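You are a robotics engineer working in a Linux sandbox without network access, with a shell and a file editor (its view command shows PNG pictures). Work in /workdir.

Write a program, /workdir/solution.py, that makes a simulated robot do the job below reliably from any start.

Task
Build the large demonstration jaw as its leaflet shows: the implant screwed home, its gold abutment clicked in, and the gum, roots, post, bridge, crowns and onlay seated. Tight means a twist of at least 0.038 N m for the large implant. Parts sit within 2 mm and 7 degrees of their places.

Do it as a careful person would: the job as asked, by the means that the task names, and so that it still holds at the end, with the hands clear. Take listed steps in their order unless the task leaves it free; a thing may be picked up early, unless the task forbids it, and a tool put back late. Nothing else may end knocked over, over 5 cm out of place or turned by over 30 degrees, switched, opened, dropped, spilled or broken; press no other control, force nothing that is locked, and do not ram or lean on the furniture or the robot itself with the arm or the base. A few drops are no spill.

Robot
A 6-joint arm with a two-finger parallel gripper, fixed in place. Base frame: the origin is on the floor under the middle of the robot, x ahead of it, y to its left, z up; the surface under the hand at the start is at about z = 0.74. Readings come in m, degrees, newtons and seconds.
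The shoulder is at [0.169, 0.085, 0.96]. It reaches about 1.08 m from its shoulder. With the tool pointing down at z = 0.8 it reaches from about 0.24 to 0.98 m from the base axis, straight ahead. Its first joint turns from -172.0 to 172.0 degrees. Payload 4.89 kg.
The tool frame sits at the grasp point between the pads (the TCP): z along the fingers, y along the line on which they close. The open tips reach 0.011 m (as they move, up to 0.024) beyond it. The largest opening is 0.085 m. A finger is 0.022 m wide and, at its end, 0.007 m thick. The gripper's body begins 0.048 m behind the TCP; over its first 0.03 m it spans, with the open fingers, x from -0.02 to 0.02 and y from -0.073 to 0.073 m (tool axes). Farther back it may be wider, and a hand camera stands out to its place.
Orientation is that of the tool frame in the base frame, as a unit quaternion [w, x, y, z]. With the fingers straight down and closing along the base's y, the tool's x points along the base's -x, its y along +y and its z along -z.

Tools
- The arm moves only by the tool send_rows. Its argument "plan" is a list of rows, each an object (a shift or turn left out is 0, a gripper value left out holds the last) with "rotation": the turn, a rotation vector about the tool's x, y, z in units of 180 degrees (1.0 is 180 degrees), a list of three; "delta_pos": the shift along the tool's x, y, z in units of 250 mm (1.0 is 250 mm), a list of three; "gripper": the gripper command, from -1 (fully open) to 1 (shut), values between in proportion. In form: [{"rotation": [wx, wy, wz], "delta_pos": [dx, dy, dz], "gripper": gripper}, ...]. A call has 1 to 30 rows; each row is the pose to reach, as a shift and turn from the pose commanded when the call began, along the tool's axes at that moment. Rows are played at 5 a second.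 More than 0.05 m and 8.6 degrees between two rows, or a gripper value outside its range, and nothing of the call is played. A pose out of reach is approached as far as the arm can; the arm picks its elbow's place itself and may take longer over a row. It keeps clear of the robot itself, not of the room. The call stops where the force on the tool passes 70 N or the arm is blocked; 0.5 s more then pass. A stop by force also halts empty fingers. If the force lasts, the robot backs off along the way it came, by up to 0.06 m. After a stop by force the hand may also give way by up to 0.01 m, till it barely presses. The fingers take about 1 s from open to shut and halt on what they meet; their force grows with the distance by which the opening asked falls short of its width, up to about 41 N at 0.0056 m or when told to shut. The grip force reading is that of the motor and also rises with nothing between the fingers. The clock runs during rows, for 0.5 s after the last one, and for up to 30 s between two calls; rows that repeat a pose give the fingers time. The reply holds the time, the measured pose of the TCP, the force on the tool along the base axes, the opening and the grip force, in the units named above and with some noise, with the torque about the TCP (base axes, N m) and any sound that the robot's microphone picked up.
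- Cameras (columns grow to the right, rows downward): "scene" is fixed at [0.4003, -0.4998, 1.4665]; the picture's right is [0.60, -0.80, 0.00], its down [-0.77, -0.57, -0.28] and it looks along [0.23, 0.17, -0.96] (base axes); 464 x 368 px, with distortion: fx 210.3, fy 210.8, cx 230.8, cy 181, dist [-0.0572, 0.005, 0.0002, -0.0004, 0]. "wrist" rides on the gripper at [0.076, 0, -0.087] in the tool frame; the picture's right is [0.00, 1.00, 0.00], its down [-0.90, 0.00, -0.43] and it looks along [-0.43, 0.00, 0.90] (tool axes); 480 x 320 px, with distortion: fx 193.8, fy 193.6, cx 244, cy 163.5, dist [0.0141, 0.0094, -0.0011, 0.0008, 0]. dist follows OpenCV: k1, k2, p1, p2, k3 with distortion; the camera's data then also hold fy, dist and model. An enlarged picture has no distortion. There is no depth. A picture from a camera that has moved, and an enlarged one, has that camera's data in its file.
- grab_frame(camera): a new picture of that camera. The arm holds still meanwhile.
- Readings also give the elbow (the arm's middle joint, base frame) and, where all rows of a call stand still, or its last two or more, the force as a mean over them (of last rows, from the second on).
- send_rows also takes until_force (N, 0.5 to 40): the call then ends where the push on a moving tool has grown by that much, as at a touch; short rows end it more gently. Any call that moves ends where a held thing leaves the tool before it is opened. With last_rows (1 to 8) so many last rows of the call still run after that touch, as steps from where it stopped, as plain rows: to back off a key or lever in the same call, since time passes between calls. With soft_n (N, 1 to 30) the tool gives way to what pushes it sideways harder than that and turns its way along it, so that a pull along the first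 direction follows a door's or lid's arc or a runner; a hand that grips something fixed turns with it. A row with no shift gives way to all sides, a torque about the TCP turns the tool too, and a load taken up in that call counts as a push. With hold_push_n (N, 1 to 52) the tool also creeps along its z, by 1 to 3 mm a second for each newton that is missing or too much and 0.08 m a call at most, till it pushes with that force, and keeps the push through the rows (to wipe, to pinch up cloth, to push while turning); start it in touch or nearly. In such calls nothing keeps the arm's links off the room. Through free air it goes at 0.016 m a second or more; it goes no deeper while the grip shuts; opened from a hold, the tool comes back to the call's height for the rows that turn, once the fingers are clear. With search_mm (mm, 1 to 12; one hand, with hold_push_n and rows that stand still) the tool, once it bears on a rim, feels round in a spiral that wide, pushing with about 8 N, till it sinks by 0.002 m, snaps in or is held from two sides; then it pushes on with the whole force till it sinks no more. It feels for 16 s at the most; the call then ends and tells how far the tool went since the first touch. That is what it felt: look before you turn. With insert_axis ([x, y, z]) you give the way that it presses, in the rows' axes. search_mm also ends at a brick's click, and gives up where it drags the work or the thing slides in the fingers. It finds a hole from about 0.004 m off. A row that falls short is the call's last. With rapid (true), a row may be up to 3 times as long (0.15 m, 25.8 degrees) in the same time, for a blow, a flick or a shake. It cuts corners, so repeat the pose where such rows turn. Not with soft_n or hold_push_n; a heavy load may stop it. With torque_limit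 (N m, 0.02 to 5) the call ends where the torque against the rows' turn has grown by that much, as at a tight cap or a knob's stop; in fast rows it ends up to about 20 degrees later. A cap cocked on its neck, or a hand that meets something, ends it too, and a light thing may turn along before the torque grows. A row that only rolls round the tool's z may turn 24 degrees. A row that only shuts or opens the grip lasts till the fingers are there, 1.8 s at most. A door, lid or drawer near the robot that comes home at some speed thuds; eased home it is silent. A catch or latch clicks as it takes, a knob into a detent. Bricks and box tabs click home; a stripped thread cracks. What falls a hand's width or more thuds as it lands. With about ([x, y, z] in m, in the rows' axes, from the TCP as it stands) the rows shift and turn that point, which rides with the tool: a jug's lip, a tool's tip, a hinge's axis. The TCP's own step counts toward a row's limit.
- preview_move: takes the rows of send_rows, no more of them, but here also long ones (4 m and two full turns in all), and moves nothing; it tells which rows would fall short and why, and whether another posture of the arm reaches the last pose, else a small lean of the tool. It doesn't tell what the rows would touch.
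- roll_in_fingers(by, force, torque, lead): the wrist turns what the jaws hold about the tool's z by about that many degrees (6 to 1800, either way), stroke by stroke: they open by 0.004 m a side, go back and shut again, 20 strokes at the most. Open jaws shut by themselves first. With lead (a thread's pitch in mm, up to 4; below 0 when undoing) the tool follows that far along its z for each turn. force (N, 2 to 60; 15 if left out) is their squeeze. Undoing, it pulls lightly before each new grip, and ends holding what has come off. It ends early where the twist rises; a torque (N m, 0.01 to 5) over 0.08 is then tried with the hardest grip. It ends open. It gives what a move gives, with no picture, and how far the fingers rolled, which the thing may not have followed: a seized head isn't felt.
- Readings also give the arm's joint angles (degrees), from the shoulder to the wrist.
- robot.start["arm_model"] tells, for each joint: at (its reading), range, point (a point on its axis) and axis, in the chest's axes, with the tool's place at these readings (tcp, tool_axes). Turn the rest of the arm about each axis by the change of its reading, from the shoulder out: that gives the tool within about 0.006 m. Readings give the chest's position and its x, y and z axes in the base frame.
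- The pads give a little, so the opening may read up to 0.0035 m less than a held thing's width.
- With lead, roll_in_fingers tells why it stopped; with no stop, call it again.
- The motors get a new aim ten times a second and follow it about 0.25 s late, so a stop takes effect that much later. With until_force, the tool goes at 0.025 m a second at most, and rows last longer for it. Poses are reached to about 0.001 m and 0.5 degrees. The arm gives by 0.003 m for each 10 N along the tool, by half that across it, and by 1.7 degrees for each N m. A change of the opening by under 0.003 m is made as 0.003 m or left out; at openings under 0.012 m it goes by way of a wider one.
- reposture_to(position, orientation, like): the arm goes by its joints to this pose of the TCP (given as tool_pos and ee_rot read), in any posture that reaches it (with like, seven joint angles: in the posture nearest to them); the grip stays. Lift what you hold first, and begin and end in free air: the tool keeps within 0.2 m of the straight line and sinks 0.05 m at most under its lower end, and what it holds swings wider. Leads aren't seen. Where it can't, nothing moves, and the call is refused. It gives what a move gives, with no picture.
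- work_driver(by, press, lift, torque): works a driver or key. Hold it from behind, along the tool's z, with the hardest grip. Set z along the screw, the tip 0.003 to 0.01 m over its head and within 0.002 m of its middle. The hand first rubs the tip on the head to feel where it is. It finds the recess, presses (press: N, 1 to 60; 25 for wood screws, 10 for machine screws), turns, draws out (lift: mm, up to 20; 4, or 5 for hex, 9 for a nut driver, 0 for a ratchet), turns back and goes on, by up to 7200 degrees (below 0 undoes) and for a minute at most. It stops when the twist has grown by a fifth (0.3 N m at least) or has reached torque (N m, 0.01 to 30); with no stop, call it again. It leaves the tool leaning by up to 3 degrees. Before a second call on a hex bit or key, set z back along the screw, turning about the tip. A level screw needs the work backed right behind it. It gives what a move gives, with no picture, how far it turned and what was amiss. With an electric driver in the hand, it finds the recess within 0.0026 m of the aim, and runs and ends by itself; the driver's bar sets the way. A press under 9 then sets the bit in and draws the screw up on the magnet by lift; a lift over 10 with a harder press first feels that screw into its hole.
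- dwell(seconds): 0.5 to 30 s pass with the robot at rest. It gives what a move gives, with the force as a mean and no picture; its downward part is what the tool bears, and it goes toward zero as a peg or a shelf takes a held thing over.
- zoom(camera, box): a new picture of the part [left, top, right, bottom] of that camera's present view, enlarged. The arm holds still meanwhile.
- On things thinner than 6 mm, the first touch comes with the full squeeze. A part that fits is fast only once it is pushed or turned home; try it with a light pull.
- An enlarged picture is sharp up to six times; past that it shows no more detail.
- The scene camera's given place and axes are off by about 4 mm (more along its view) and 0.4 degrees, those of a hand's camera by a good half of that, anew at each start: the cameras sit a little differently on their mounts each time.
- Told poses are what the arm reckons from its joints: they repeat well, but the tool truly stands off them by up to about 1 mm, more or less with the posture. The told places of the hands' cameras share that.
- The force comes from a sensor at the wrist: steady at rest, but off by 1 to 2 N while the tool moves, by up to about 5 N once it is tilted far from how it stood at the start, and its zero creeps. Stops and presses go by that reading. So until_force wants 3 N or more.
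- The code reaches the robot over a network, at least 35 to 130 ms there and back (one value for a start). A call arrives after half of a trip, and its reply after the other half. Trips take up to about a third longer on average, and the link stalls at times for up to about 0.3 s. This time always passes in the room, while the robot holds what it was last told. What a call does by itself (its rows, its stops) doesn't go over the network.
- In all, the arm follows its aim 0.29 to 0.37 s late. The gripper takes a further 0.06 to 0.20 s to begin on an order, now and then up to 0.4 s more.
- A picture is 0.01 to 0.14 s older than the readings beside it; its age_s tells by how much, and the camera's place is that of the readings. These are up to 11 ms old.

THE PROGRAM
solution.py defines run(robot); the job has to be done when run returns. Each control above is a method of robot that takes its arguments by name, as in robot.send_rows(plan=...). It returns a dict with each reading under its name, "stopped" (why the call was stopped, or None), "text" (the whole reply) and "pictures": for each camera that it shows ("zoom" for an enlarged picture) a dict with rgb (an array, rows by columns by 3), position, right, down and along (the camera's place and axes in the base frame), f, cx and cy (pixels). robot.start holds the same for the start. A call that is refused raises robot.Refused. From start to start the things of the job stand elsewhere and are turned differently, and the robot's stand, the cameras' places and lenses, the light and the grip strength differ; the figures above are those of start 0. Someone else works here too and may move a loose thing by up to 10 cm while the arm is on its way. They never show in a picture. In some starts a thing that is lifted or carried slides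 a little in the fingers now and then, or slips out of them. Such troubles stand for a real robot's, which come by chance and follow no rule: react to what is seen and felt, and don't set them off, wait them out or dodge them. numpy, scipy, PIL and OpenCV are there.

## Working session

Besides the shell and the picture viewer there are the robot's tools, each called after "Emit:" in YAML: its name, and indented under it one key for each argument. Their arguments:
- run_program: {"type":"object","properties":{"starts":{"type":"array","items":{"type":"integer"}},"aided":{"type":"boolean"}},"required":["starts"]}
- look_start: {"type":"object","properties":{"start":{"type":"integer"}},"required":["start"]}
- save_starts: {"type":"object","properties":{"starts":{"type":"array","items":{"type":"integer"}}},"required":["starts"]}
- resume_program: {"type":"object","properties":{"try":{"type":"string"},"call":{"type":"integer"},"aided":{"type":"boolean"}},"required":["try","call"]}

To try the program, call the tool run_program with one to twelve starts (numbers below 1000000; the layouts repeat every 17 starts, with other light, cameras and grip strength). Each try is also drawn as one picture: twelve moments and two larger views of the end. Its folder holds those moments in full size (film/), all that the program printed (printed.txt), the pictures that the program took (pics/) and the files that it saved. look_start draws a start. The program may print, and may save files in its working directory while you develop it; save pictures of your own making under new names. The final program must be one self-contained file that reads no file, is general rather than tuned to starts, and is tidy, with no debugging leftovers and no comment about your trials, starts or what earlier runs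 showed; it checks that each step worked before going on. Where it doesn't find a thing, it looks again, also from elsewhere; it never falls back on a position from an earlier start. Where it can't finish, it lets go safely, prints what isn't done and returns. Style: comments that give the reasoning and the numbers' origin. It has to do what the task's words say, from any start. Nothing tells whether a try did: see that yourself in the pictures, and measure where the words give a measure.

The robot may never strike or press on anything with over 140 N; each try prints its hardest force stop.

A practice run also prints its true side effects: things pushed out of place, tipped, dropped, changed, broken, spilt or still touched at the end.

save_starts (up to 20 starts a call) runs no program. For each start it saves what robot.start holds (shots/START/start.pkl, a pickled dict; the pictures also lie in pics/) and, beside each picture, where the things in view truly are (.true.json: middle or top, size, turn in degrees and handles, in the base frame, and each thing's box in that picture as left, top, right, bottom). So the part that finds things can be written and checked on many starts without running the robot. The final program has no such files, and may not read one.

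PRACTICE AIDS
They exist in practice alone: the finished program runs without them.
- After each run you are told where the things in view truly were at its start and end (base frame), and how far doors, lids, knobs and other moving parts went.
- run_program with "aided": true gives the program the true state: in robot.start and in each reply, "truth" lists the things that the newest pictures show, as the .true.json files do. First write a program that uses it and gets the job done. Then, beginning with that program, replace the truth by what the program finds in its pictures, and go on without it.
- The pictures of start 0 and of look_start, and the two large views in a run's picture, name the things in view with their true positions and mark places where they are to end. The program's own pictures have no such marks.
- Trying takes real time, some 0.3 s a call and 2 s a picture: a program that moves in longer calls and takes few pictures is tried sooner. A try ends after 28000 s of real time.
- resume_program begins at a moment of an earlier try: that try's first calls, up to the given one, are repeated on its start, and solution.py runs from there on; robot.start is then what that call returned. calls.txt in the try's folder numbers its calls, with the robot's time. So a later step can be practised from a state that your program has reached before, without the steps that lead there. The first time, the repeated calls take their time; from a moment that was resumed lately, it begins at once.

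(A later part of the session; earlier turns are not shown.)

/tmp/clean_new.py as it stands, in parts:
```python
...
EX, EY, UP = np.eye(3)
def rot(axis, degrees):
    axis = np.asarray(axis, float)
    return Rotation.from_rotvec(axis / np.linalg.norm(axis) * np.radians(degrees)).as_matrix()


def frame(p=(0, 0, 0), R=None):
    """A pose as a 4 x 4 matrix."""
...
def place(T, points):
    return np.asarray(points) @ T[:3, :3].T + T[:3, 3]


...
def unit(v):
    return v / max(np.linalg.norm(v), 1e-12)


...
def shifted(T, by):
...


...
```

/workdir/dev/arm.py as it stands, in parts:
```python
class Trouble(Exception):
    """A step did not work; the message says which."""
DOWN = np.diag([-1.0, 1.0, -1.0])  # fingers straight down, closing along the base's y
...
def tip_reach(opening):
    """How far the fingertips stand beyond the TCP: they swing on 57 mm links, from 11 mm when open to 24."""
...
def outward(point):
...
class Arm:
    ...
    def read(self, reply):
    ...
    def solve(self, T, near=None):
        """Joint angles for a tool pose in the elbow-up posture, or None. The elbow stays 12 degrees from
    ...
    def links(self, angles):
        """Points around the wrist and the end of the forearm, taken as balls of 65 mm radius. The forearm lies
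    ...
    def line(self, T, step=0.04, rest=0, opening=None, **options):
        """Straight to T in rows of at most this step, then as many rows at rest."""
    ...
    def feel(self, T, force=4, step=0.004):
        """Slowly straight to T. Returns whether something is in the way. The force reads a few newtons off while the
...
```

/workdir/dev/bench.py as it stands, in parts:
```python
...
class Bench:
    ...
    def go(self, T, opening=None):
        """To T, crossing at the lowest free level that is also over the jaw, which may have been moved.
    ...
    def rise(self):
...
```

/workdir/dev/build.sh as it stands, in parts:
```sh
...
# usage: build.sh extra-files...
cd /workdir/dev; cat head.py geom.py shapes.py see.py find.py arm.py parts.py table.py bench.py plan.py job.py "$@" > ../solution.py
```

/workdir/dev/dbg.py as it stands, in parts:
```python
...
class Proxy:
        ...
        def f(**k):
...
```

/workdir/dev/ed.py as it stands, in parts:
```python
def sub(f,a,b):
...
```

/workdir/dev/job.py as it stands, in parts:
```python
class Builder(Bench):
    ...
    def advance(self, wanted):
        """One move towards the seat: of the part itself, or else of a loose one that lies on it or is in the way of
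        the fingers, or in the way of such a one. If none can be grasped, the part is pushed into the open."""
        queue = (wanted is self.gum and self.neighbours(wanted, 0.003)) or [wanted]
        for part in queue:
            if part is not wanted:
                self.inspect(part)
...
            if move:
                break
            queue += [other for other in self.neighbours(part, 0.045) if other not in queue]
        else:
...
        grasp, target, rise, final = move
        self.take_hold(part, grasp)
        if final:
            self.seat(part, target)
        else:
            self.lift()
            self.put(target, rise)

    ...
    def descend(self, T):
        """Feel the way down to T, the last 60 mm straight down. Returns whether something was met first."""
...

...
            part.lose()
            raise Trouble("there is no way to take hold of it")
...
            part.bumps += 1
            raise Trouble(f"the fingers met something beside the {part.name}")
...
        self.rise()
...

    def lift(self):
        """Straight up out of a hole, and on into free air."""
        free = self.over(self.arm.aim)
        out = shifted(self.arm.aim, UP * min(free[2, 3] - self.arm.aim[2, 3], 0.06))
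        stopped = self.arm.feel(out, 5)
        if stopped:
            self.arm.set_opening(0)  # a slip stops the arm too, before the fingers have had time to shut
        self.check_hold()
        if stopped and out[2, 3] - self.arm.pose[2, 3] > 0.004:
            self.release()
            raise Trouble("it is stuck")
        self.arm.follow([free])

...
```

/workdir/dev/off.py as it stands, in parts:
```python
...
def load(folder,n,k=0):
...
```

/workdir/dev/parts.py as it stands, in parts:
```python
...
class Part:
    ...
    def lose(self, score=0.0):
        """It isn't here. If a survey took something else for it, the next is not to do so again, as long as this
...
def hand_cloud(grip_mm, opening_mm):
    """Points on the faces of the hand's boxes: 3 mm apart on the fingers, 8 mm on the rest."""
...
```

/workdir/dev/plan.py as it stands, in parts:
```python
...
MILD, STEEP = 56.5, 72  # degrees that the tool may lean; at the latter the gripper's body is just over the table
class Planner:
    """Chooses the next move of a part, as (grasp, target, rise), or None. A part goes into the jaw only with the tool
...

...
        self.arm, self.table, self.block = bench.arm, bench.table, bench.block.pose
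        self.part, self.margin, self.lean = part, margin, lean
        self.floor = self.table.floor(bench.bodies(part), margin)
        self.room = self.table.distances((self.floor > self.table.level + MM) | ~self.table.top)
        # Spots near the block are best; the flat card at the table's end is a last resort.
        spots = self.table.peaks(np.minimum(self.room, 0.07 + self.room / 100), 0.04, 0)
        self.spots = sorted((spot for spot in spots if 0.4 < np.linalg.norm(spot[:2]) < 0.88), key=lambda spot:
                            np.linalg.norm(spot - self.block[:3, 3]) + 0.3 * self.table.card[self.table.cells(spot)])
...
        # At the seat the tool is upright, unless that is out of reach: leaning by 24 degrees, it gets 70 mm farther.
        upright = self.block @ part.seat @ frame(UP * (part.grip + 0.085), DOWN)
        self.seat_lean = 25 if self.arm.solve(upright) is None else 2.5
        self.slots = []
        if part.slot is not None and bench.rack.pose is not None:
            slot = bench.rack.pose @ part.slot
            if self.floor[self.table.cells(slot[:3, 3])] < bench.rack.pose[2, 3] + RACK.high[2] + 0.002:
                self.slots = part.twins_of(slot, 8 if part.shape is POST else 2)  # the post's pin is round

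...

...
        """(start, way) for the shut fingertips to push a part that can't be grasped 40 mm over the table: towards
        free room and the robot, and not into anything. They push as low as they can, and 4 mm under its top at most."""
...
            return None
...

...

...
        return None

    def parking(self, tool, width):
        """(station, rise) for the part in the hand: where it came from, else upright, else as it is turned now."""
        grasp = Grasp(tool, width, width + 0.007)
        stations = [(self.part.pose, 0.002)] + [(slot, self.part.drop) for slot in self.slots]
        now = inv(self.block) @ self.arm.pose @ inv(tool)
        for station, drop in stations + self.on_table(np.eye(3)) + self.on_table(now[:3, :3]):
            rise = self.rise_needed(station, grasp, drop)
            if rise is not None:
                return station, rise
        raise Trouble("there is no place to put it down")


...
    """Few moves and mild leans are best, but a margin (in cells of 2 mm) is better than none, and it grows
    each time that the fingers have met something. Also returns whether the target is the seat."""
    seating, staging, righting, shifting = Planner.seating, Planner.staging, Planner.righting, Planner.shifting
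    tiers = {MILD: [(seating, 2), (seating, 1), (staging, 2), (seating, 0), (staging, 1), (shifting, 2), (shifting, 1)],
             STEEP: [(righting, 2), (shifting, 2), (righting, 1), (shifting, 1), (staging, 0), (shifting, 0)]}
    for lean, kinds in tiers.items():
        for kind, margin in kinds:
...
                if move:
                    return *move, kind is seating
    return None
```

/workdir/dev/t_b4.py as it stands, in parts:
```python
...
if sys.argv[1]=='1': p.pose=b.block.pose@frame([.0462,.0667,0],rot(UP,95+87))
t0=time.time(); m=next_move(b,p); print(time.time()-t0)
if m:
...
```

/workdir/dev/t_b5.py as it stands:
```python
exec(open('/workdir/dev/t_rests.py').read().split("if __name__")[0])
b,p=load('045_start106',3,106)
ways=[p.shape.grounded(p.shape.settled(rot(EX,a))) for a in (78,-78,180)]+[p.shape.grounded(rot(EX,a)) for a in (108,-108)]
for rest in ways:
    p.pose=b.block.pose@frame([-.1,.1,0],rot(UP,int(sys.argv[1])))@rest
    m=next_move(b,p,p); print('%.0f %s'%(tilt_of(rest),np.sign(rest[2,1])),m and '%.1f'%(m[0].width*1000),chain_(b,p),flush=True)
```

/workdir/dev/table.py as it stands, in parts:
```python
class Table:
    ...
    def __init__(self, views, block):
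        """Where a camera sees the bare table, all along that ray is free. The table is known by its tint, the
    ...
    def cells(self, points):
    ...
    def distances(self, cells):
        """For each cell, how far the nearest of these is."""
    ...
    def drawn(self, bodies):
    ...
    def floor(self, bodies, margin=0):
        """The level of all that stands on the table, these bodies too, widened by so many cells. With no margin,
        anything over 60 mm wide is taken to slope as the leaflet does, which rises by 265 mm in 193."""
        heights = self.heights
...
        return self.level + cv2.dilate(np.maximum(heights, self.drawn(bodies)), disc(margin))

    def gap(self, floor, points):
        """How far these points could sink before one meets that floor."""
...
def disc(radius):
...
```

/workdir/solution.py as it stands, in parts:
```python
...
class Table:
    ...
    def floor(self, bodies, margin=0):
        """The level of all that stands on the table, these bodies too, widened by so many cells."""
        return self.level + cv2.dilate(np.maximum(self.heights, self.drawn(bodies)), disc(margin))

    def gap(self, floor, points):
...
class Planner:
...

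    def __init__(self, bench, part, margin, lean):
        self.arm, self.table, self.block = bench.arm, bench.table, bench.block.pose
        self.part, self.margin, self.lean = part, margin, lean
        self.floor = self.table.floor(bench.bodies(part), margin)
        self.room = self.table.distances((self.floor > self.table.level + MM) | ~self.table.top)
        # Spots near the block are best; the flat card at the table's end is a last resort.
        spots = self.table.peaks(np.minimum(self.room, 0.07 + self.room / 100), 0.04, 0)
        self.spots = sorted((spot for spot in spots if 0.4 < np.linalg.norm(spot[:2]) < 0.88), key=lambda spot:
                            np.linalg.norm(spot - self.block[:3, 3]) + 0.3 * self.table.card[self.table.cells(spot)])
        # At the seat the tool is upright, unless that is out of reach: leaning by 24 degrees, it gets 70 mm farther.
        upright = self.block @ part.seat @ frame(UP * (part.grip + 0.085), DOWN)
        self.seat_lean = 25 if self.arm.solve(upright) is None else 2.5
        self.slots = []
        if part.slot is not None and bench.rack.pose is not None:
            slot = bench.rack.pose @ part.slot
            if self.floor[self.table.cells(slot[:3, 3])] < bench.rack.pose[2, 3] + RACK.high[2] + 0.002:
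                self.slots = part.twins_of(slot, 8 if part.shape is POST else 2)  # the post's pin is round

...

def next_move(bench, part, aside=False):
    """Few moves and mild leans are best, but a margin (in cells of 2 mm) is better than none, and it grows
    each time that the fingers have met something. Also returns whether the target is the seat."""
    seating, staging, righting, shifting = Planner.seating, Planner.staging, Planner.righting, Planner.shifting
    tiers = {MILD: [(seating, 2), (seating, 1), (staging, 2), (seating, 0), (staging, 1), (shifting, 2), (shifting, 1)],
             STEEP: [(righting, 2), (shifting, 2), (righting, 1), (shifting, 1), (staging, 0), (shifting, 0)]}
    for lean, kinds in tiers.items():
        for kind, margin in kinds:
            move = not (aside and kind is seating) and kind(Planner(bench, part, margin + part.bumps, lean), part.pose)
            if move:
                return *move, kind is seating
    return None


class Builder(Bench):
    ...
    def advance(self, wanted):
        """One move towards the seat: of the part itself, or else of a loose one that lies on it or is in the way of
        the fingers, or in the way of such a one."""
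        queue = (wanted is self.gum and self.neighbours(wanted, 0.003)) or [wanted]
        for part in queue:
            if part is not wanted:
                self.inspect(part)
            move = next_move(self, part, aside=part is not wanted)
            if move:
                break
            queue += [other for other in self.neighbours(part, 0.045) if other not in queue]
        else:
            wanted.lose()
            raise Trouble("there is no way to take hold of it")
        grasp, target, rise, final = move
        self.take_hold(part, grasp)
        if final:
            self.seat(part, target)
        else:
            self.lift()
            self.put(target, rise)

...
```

```bash
cd /workdir/dev; export OMP_NUM_THREADS=1 OPENBLAS_NUM_THREADS=1; cat > /tmp/e.py <<'E'
exec(open('/workdir/dev/ed.py').read())
sub('table.py',"""        # The leaflet rises by 265 mm in 193. Where room is short, anything over 60 mm wide is taken to slope so.
        wide = self.distances(self.distances(~taken) > 0.03) < 0.05
        self.slopes = np.where(wide, 0.006 + 1.5 * self.distances(self.bare), np.inf).astype(np.float32)
""","")
sub('table.py',"""        \"\"\"The level of all that stands on the table, these bodies too, widened by so many cells.\"\"\"
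        heights = self.heights if margin else np.minimum(self.heights, self.slopes)
""","""        \"\"\"The level of all that stands on the table, these bodies too, widened by so many cells. With no margin,
        anything over 60 mm wide is taken to slope as the leaflet does, which rises by 265 mm in 193.\"\"\"
        heights = self.heights
        if not margin:
            inside = self.distances(heights == 0)
            heights = np.where(self.distances(inside > 0.03) < 0.05, np.minimum(heights, 0.006 + 1.5 * inside), heights)
""")
sub('plan.py',"""    def __init__(self, bench, part, margin, lean):
""","""    def __init__(self, bench, part, margin, lean, wanted=None):
""")
sub('plan.py',"""        # At the seat the tool is upright,""","""        if wanted not in (None, part):  # a part that is cleared away goes beyond the hand's half width from it
            points = place(wanted.pose, wanted.shape.points)
            self.spots = [spot for spot in self.spots if cdist([spot], points).min() > 0.073]
        # At the seat the tool is upright,""")
sub('plan.py',"""    def parking(self, tool, width):
""","""    def raking(self, pose):
        \"\"\"(start, way) for the shut fingertips to push a part that can't be grasped 40 mm over the table: towards
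        free room and the robot, and not into anything. They push as low as they can, and 4 mm under its top at most.\"\"\"
        shape, table, hand = self.part.shape, self.table, hand_cloud(0, 0)
        cloud, middle, own = place(pose, shape.cloud), place(pose, shape.middle), table.drawn([(shape, pose)])
        if cloud[:, 2].min() > table.level + 0.005:
            return None
        both, own = np.maximum(self.floor, table.level + cv2.dilate(own, disc(1))), table.level + own

        def blocked(shift):
            return np.mean(self.room[table.cells(cloud + shift)] == 0)

        ways = [rot(UP, turn) @ EX * 0.04 for turn in range(0, 360, 15)]
        ways = [way for way in ways if all(blocked(way * share) <= blocked(0) for share in (0.25, 0.5, 1))]
        ways.sort(key=lambda way: 0.25 * np.linalg.norm(middle + way) - min(self.room[table.cells(middle + way)], 0.05))
        heights = np.linspace(table.level + 0.003, cloud[:, 2].max() - 0.004, 5)
        for way, height, lean, turn in product(ways, heights, (0, 15, 30, 45), (0, 180, 90, 270)):
            R = rot(np.cross(outward(middle), UP), lean) @ np.c_[unit(way), np.cross(UP, unit(way)), UP]
            R = R @ rot(UP, turn) @ DOWN
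            over = frame(np.r_[middle[:2], height - (hand @ R[2]).min()] - (R @ UP * tip_reach(0)) * [1, 1, 0], R)
            backs = (shifted(over, -unit(way) * back) for back in np.arange(0.01, shape.radius + 0.03, 0.003))
            start = next((T for T in backs if table.gap(both, place(T, hand)) > 0.0012), None)
            angles = None if start is None else self.arm.solve(shifted(start, UP * 0.06))
            if angles is not None and table.gap(self.floor, self.arm.links(angles)) > 0.07:
                path = [place(start, hand) + way * share for share in (0.25, 0.5, 0.75, 1)]
                if table.gap(own, path[1]) < -0.003 and table.gap(self.floor, np.vstack(path)) > 0.0012:
                    return start, way
        return None

    def parking(self, tool, width):
""")
sub('plan.py',"""def next_move(bench, part, aside=False):
""","""def next_move(bench, part, wanted):
""")
sub('plan.py',"""            move = not (aside and kind is seating) and kind(Planner(bench, part, margin + part.bumps, lean), part.pose)
            if move:
                return *move, kind is seating
""","""            if part is wanted or kind is not seating:
                move = kind(Planner(bench, part, margin + part.bumps, lean, wanted), part.pose)
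                if move:
                    return *move, kind is seating
""")
sub('job.py',"""            move = next_move(self, part, aside=part is not wanted)
""","""            move = next_move(self, part, wanted)
""")
sub('job.py',"""        else:
            wanted.lose()
            raise Trouble("there is no way to take hold of it")
""","""        else:
            return self.rake(wanted)
""")
sub('job.py',"""        the fingers, or in the way of such a one.\"\"\"
""","""        the fingers, or in the way of such a one. If none can be grasped, the part is pushed into the open.\"\"\"
""")
sub('job.py',"""    def lift(self):
""","""    def rake(self, part):
        push = Planner(self, part, part.bumps, MILD).raking(part.pose)
        if push is None:
            part.lose()
            raise Trouble("there is no way to take hold of it")
        start, way = push
        self.go(self.over(start, 0), 0)
        if self.descend(start) and np.linalg.norm((self.arm.pose - start)[:3, 3]) > 0.004:
            part.bumps += 1
            raise Trouble(f"the fingers met something beside the {part.name}")
        self.arm.feel(shifted(start, way))
        self.arm.line(shifted(self.arm.aim, -0.1 * way))
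        self.rise()
        part.pose, part.bumps = shifted(part.pose, 0.8 * way), 0

    def lift(self):
""")
E
python /tmp/e.py; sed -i 's/next_move(b,p)/next_move(b,p,p)/g' t_rests.py t_b6.py t_b5.py; grep -n "next_move" dbg.py | cut -c1-260
cat >> t_b6.py <<'E'
    b,p=load(f,int(n),int(f.split('start')[1])); t0=time.time(); r=Planner(b,p,0,MILD).raking(p.pose); print('rake %.1fs'%(time.time()-t0),r and ((place(r[0],UP*tip_reach(0))-p.middle)*1000,r[0][:3,2],r[0][:3,1],r[1]*1000))
E
(timeout 300 python t_b6.py 058_start139:0 058_start143:1 053_start106:8 > /tmp/a.txt 2>&1 &  timeout 300 python t_b6.py 058_start143:0 > /tmp/b.txt 2>&1; wait); cat /tmp/a.txt /tmp/b.txt
```

```text
78:_next=next_move
79:def next_move(b,p,aside=False):
w 45.2 open 58.2 line in part [0. 1. 0.] line [ 1.   -0.02 -0.01] z [-0.01 -0.   -1.  ] tcp in part [ 0.   -0.   23.55]
058_start139:0 gum  seat 0s
rake 0.2s (array([ 39.84, -23.  ,   7.06]), array([ 0.58, -0.41, -0.71]), array([-0.52, -0.85,  0.07]), array([-34.64,  20.  ,   0.  ]))
058_start143:1 pointed crown  NOPLAN 5s
rake 0.4s (array([ 19.05, -11.  ,  16.66]), array([ 0.55, -0.44, -0.71]), array([-0.53, -0.84,  0.1 ]), array([-34.64,  20.  ,   0.  ]))
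w 84.8 open 85.0 line in part [ 1. -0. -0.] line [ 0.06  1.   -0.  ] z [-0.7   0.04 -0.71] tcp in part [ 0.4   0.06 17.11]
053_start106:8 bridge  [45>45 r0 t0>0] seat 0s
rake 2.5s (array([  0.  , -61.  ,  -9.92]), array([ 0.,  0., -1.]), array([-0., -1.,  0.]), array([ 0., 40.,  0.]))
w 22.1 open 38.5 line in part [ 0.84 -0.03  0.55] line [-0.45 -0.89 -0.  ] z [ 0.31 -0.15 -0.94] tcp in part [  8.88 -20.    -5.7 ]
058_start143:0 pointed crown  [20>20 r2 t117>118] [12>12 r0 t118>118] [-35>55 r0 t28>0] seat 47s
rake 0.4s (array([21.25, -5.69, 20.13]), array([ 0.55, -0.44, -0.71]), array([ 0.76, -0.09,  0.65]), array([-38.64,  10.35,   0.  ]))
```

```bash
cd /workdir/dev; ls; cat build.sh; cat res.py; sed -n 60,110p dbg.py
```

```text
arm.py
ba.py
base.py
bench.py
block.pkl
build.sh
dbg.py
drop.json
drop.py
e1.py
e2.py
e3.py
e4.py
ed.py
ends.png
exp.py
fb.py
find.py
fit_block.py
fit_parts.py
geom.py
good_032.py.txt
good_038.py.txt
good_043.py.txt
good_048.py.txt
good_056.py.txt
good_058.py.txt
head.py
job.py
lib.py
map139_0.png
map143_0.png
map143_1.png
mont.py
off.py
ortho.py
parts.pkl
parts.py
plan.py
probe.py
rep.sh
res.py
res0.py
res0.txt
res2.py
see.py
shapes.py
shapes0.py
sheet.png
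show.sh
state.pkl
state139.pkl
state143.pkl
t_106.py
t_77.py
t_b.py
t_b2.py
t_b3.py
t_b4.py
t_b5.py
t_b6.py
t_calls.py
t_grip.py
t_guess.py
t_guess2.py
t_id.py
t_inspect.py
t_leaf.py
t_noplan.py
t_plan.py
t_plot.py
t_re.py
t_reach.py
t_rests.py
t_stats.py
t_sweep.py
t_thr.py
t_thr2.py
table.py
vs.py
#!/bin/bash
# usage: build.sh extra-files...
cd /workdir/dev; cat head.py geom.py shapes.py see.py find.py arm.py parts.py table.py bench.py plan.py job.py "$@" > ../solution.py

# ---- development: resume with a known state ----
def run(robot):
    D.t0=time.time(); D.file=open('replies.txt','w',buffering=1); D.log=[]; D.truth={}; D.calls=D.n=0; D.b=None
    P=Proxy(robot); now=P.start
    S=pickle.load(open('/workdir/dev/state.pkl','rb')); P.start=S['start']
    b=Builder(P); b.arm.read(P.dwell(seconds=0.5)); b.arm.aim=b.arm.pose
    b.table=Table.__new__(Table); b.table.__dict__=S['table']; b.white=S['white']; b.eye.mount=S['mount']
    for p in b.parts+[b.block,b.rack]:
        p.pose,p.seated=S['poses'][p.name]; p.fast=p.fast or p.seated
    try:
        b.parts[8].pose=None
        SCRIPT(b)
    except Exception: print(traceback.format_exc())
    summary(); pickle.dump(D.log,open('log.pkl','wb')); print(' '*3000)
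def SCRIPT(b):
    b.install(b.parts[8])
    if s.held and s.arm.pose[2,3]-s.over(s.arm.pose)[2,3]<-.021 or r is None: print('  sight',p.name,D.scores,r is not None and (place(r,p.shape.middle)-p.middle)*1000); dump('sight',p.name)
def a_grip(s,b,r):
    if s.held: print('  in hand',D.scores,(place(s.grip,s.held.shape.middle)-place(b[0],s.held.shape.middle))*1000,rv(s.grip@inv(b[0])),vs_truth(s.held,s.arm.pose@s.grip)); dump('held',s.held.name)
def a_hold(s,b,r,p,g): print('  hold %.1f of %.1f lean %.0f'%(s.arm.opening*1000,g.width*1000,angle_between(s.arm.pose[:3,2],-UP)),'call',D.calls)
def a_lower(s,b,r,t,short,*a): print('  lower',r,place(inv(t),(s.arm.pose@s.grip)[:3,3])*1000,'short %.1f'%(short*1000),s.arm.force,'call',D.calls)
def a_survey(s,b,r):
    print('survey',D.calls,'#%d'%s.sweeps,'mount',s.eye.mount[:3,3]*1000,'level %.2f'%(s.block.pose[2,3]*1000),[(p.name,'MISSING' if p.pose is None else vs_truth(p,p.pose)) for p in s.parts+[s.block,s.rack] if p.pose is None or (NAMES.get(p.name,p.name) in D.truth and np.linalg.norm((p.middle-D.truth[NAMES.get(p.name,p.name)]['centre'])[:2])>.006)])
def a_install(s,b,r,p):
    print('==',p.name,p.seated,'call',D.calls,'t %.0f'%D.t,'real %.0f'%(time.time()-D.t0))
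def a_click(s,b,r,t): print('   click %.1f'%(s.height_over(t)*1000))
for n,f in dict(inspect=a_inspect,glance=a_glance,sight=a_sight,measure_grip=a_grip,take_hold=a_hold,lower=a_lower,survey=a_survey,install=a_install,click=a_click).items(): hook(n,f)
_sweep=Builder.sweep
def sweep(s,block):
    state={p.name:(p.pose,p.seated,p.brought,p.not_at) for p in s.parts+[s.block,s.rack]}; V=_sweep(s,block)
    if s.table is not None:
        pickle.dump((state,s.eye.mount,[(cv2.imencode('.png',v.rgb)[1],v.told,v.f,v.centre,v.blockers[0][1]) for v in V],dict(D.truth)),open('sweep%d.pkl'%s.sweeps,'wb'))
    return V
Builder.sweep=sweep
_next=next_move
def next_move(b,p,aside=False):
    t0=time.process_time(); m=_next(b,p,aside)
    if not m or not m[3]:
        print('  plan',p.name,m and (place(inv(b.block.pose),m[1][:3,3])*1000,'%.0f'%angle_between(m[1][:3,2],UP)),'%.0fs'%(time.process_time()-t0))
        t=copy(b.table); t.views=t.masks=None; D.k=getattr(D,'k',0)+1
        if not m: pickle.dump((t.__dict__,{q.name:(q.pose,q.seated) for q in b.parts+[b.block,b.rack]},p.name),open('noplan%d.pkl'%D.k,'wb'))
    return m
_init=Builder.__init__
def init(s,robot): _init(s,robot); D.b=s
Builder.__init__=init
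def summary():
    T=D.truth; b=T.get(NAMES['block'])
    if b:
        B=frame([*b['centre'][:2],.7405],rot(UP,b['yaw']))
        for p in D.b.parts:
            t=T.get(NAMES.get(p.name,p.name))
            if t: print('END',p.name,(place(inv(B),t['centre'])-place(p.seat,p.shape.middle))*1000,wrap(t['yaw']-b['yaw']),t['tilt'])
_run=run
def run(robot):
    D.t0=time.time(); D.file=open('replies.txt','w',buffering=1); D.log=[]; D.truth={}; D.calls=D.n=0; D.b=None
    try: _run(Proxy(robot))
    except Exception: traceback.print_exc(); print(traceback.format_exc())
    summary()
    pickle.dump(D.log,open('log.pkl','wb'))
    print(' '*3000)
```

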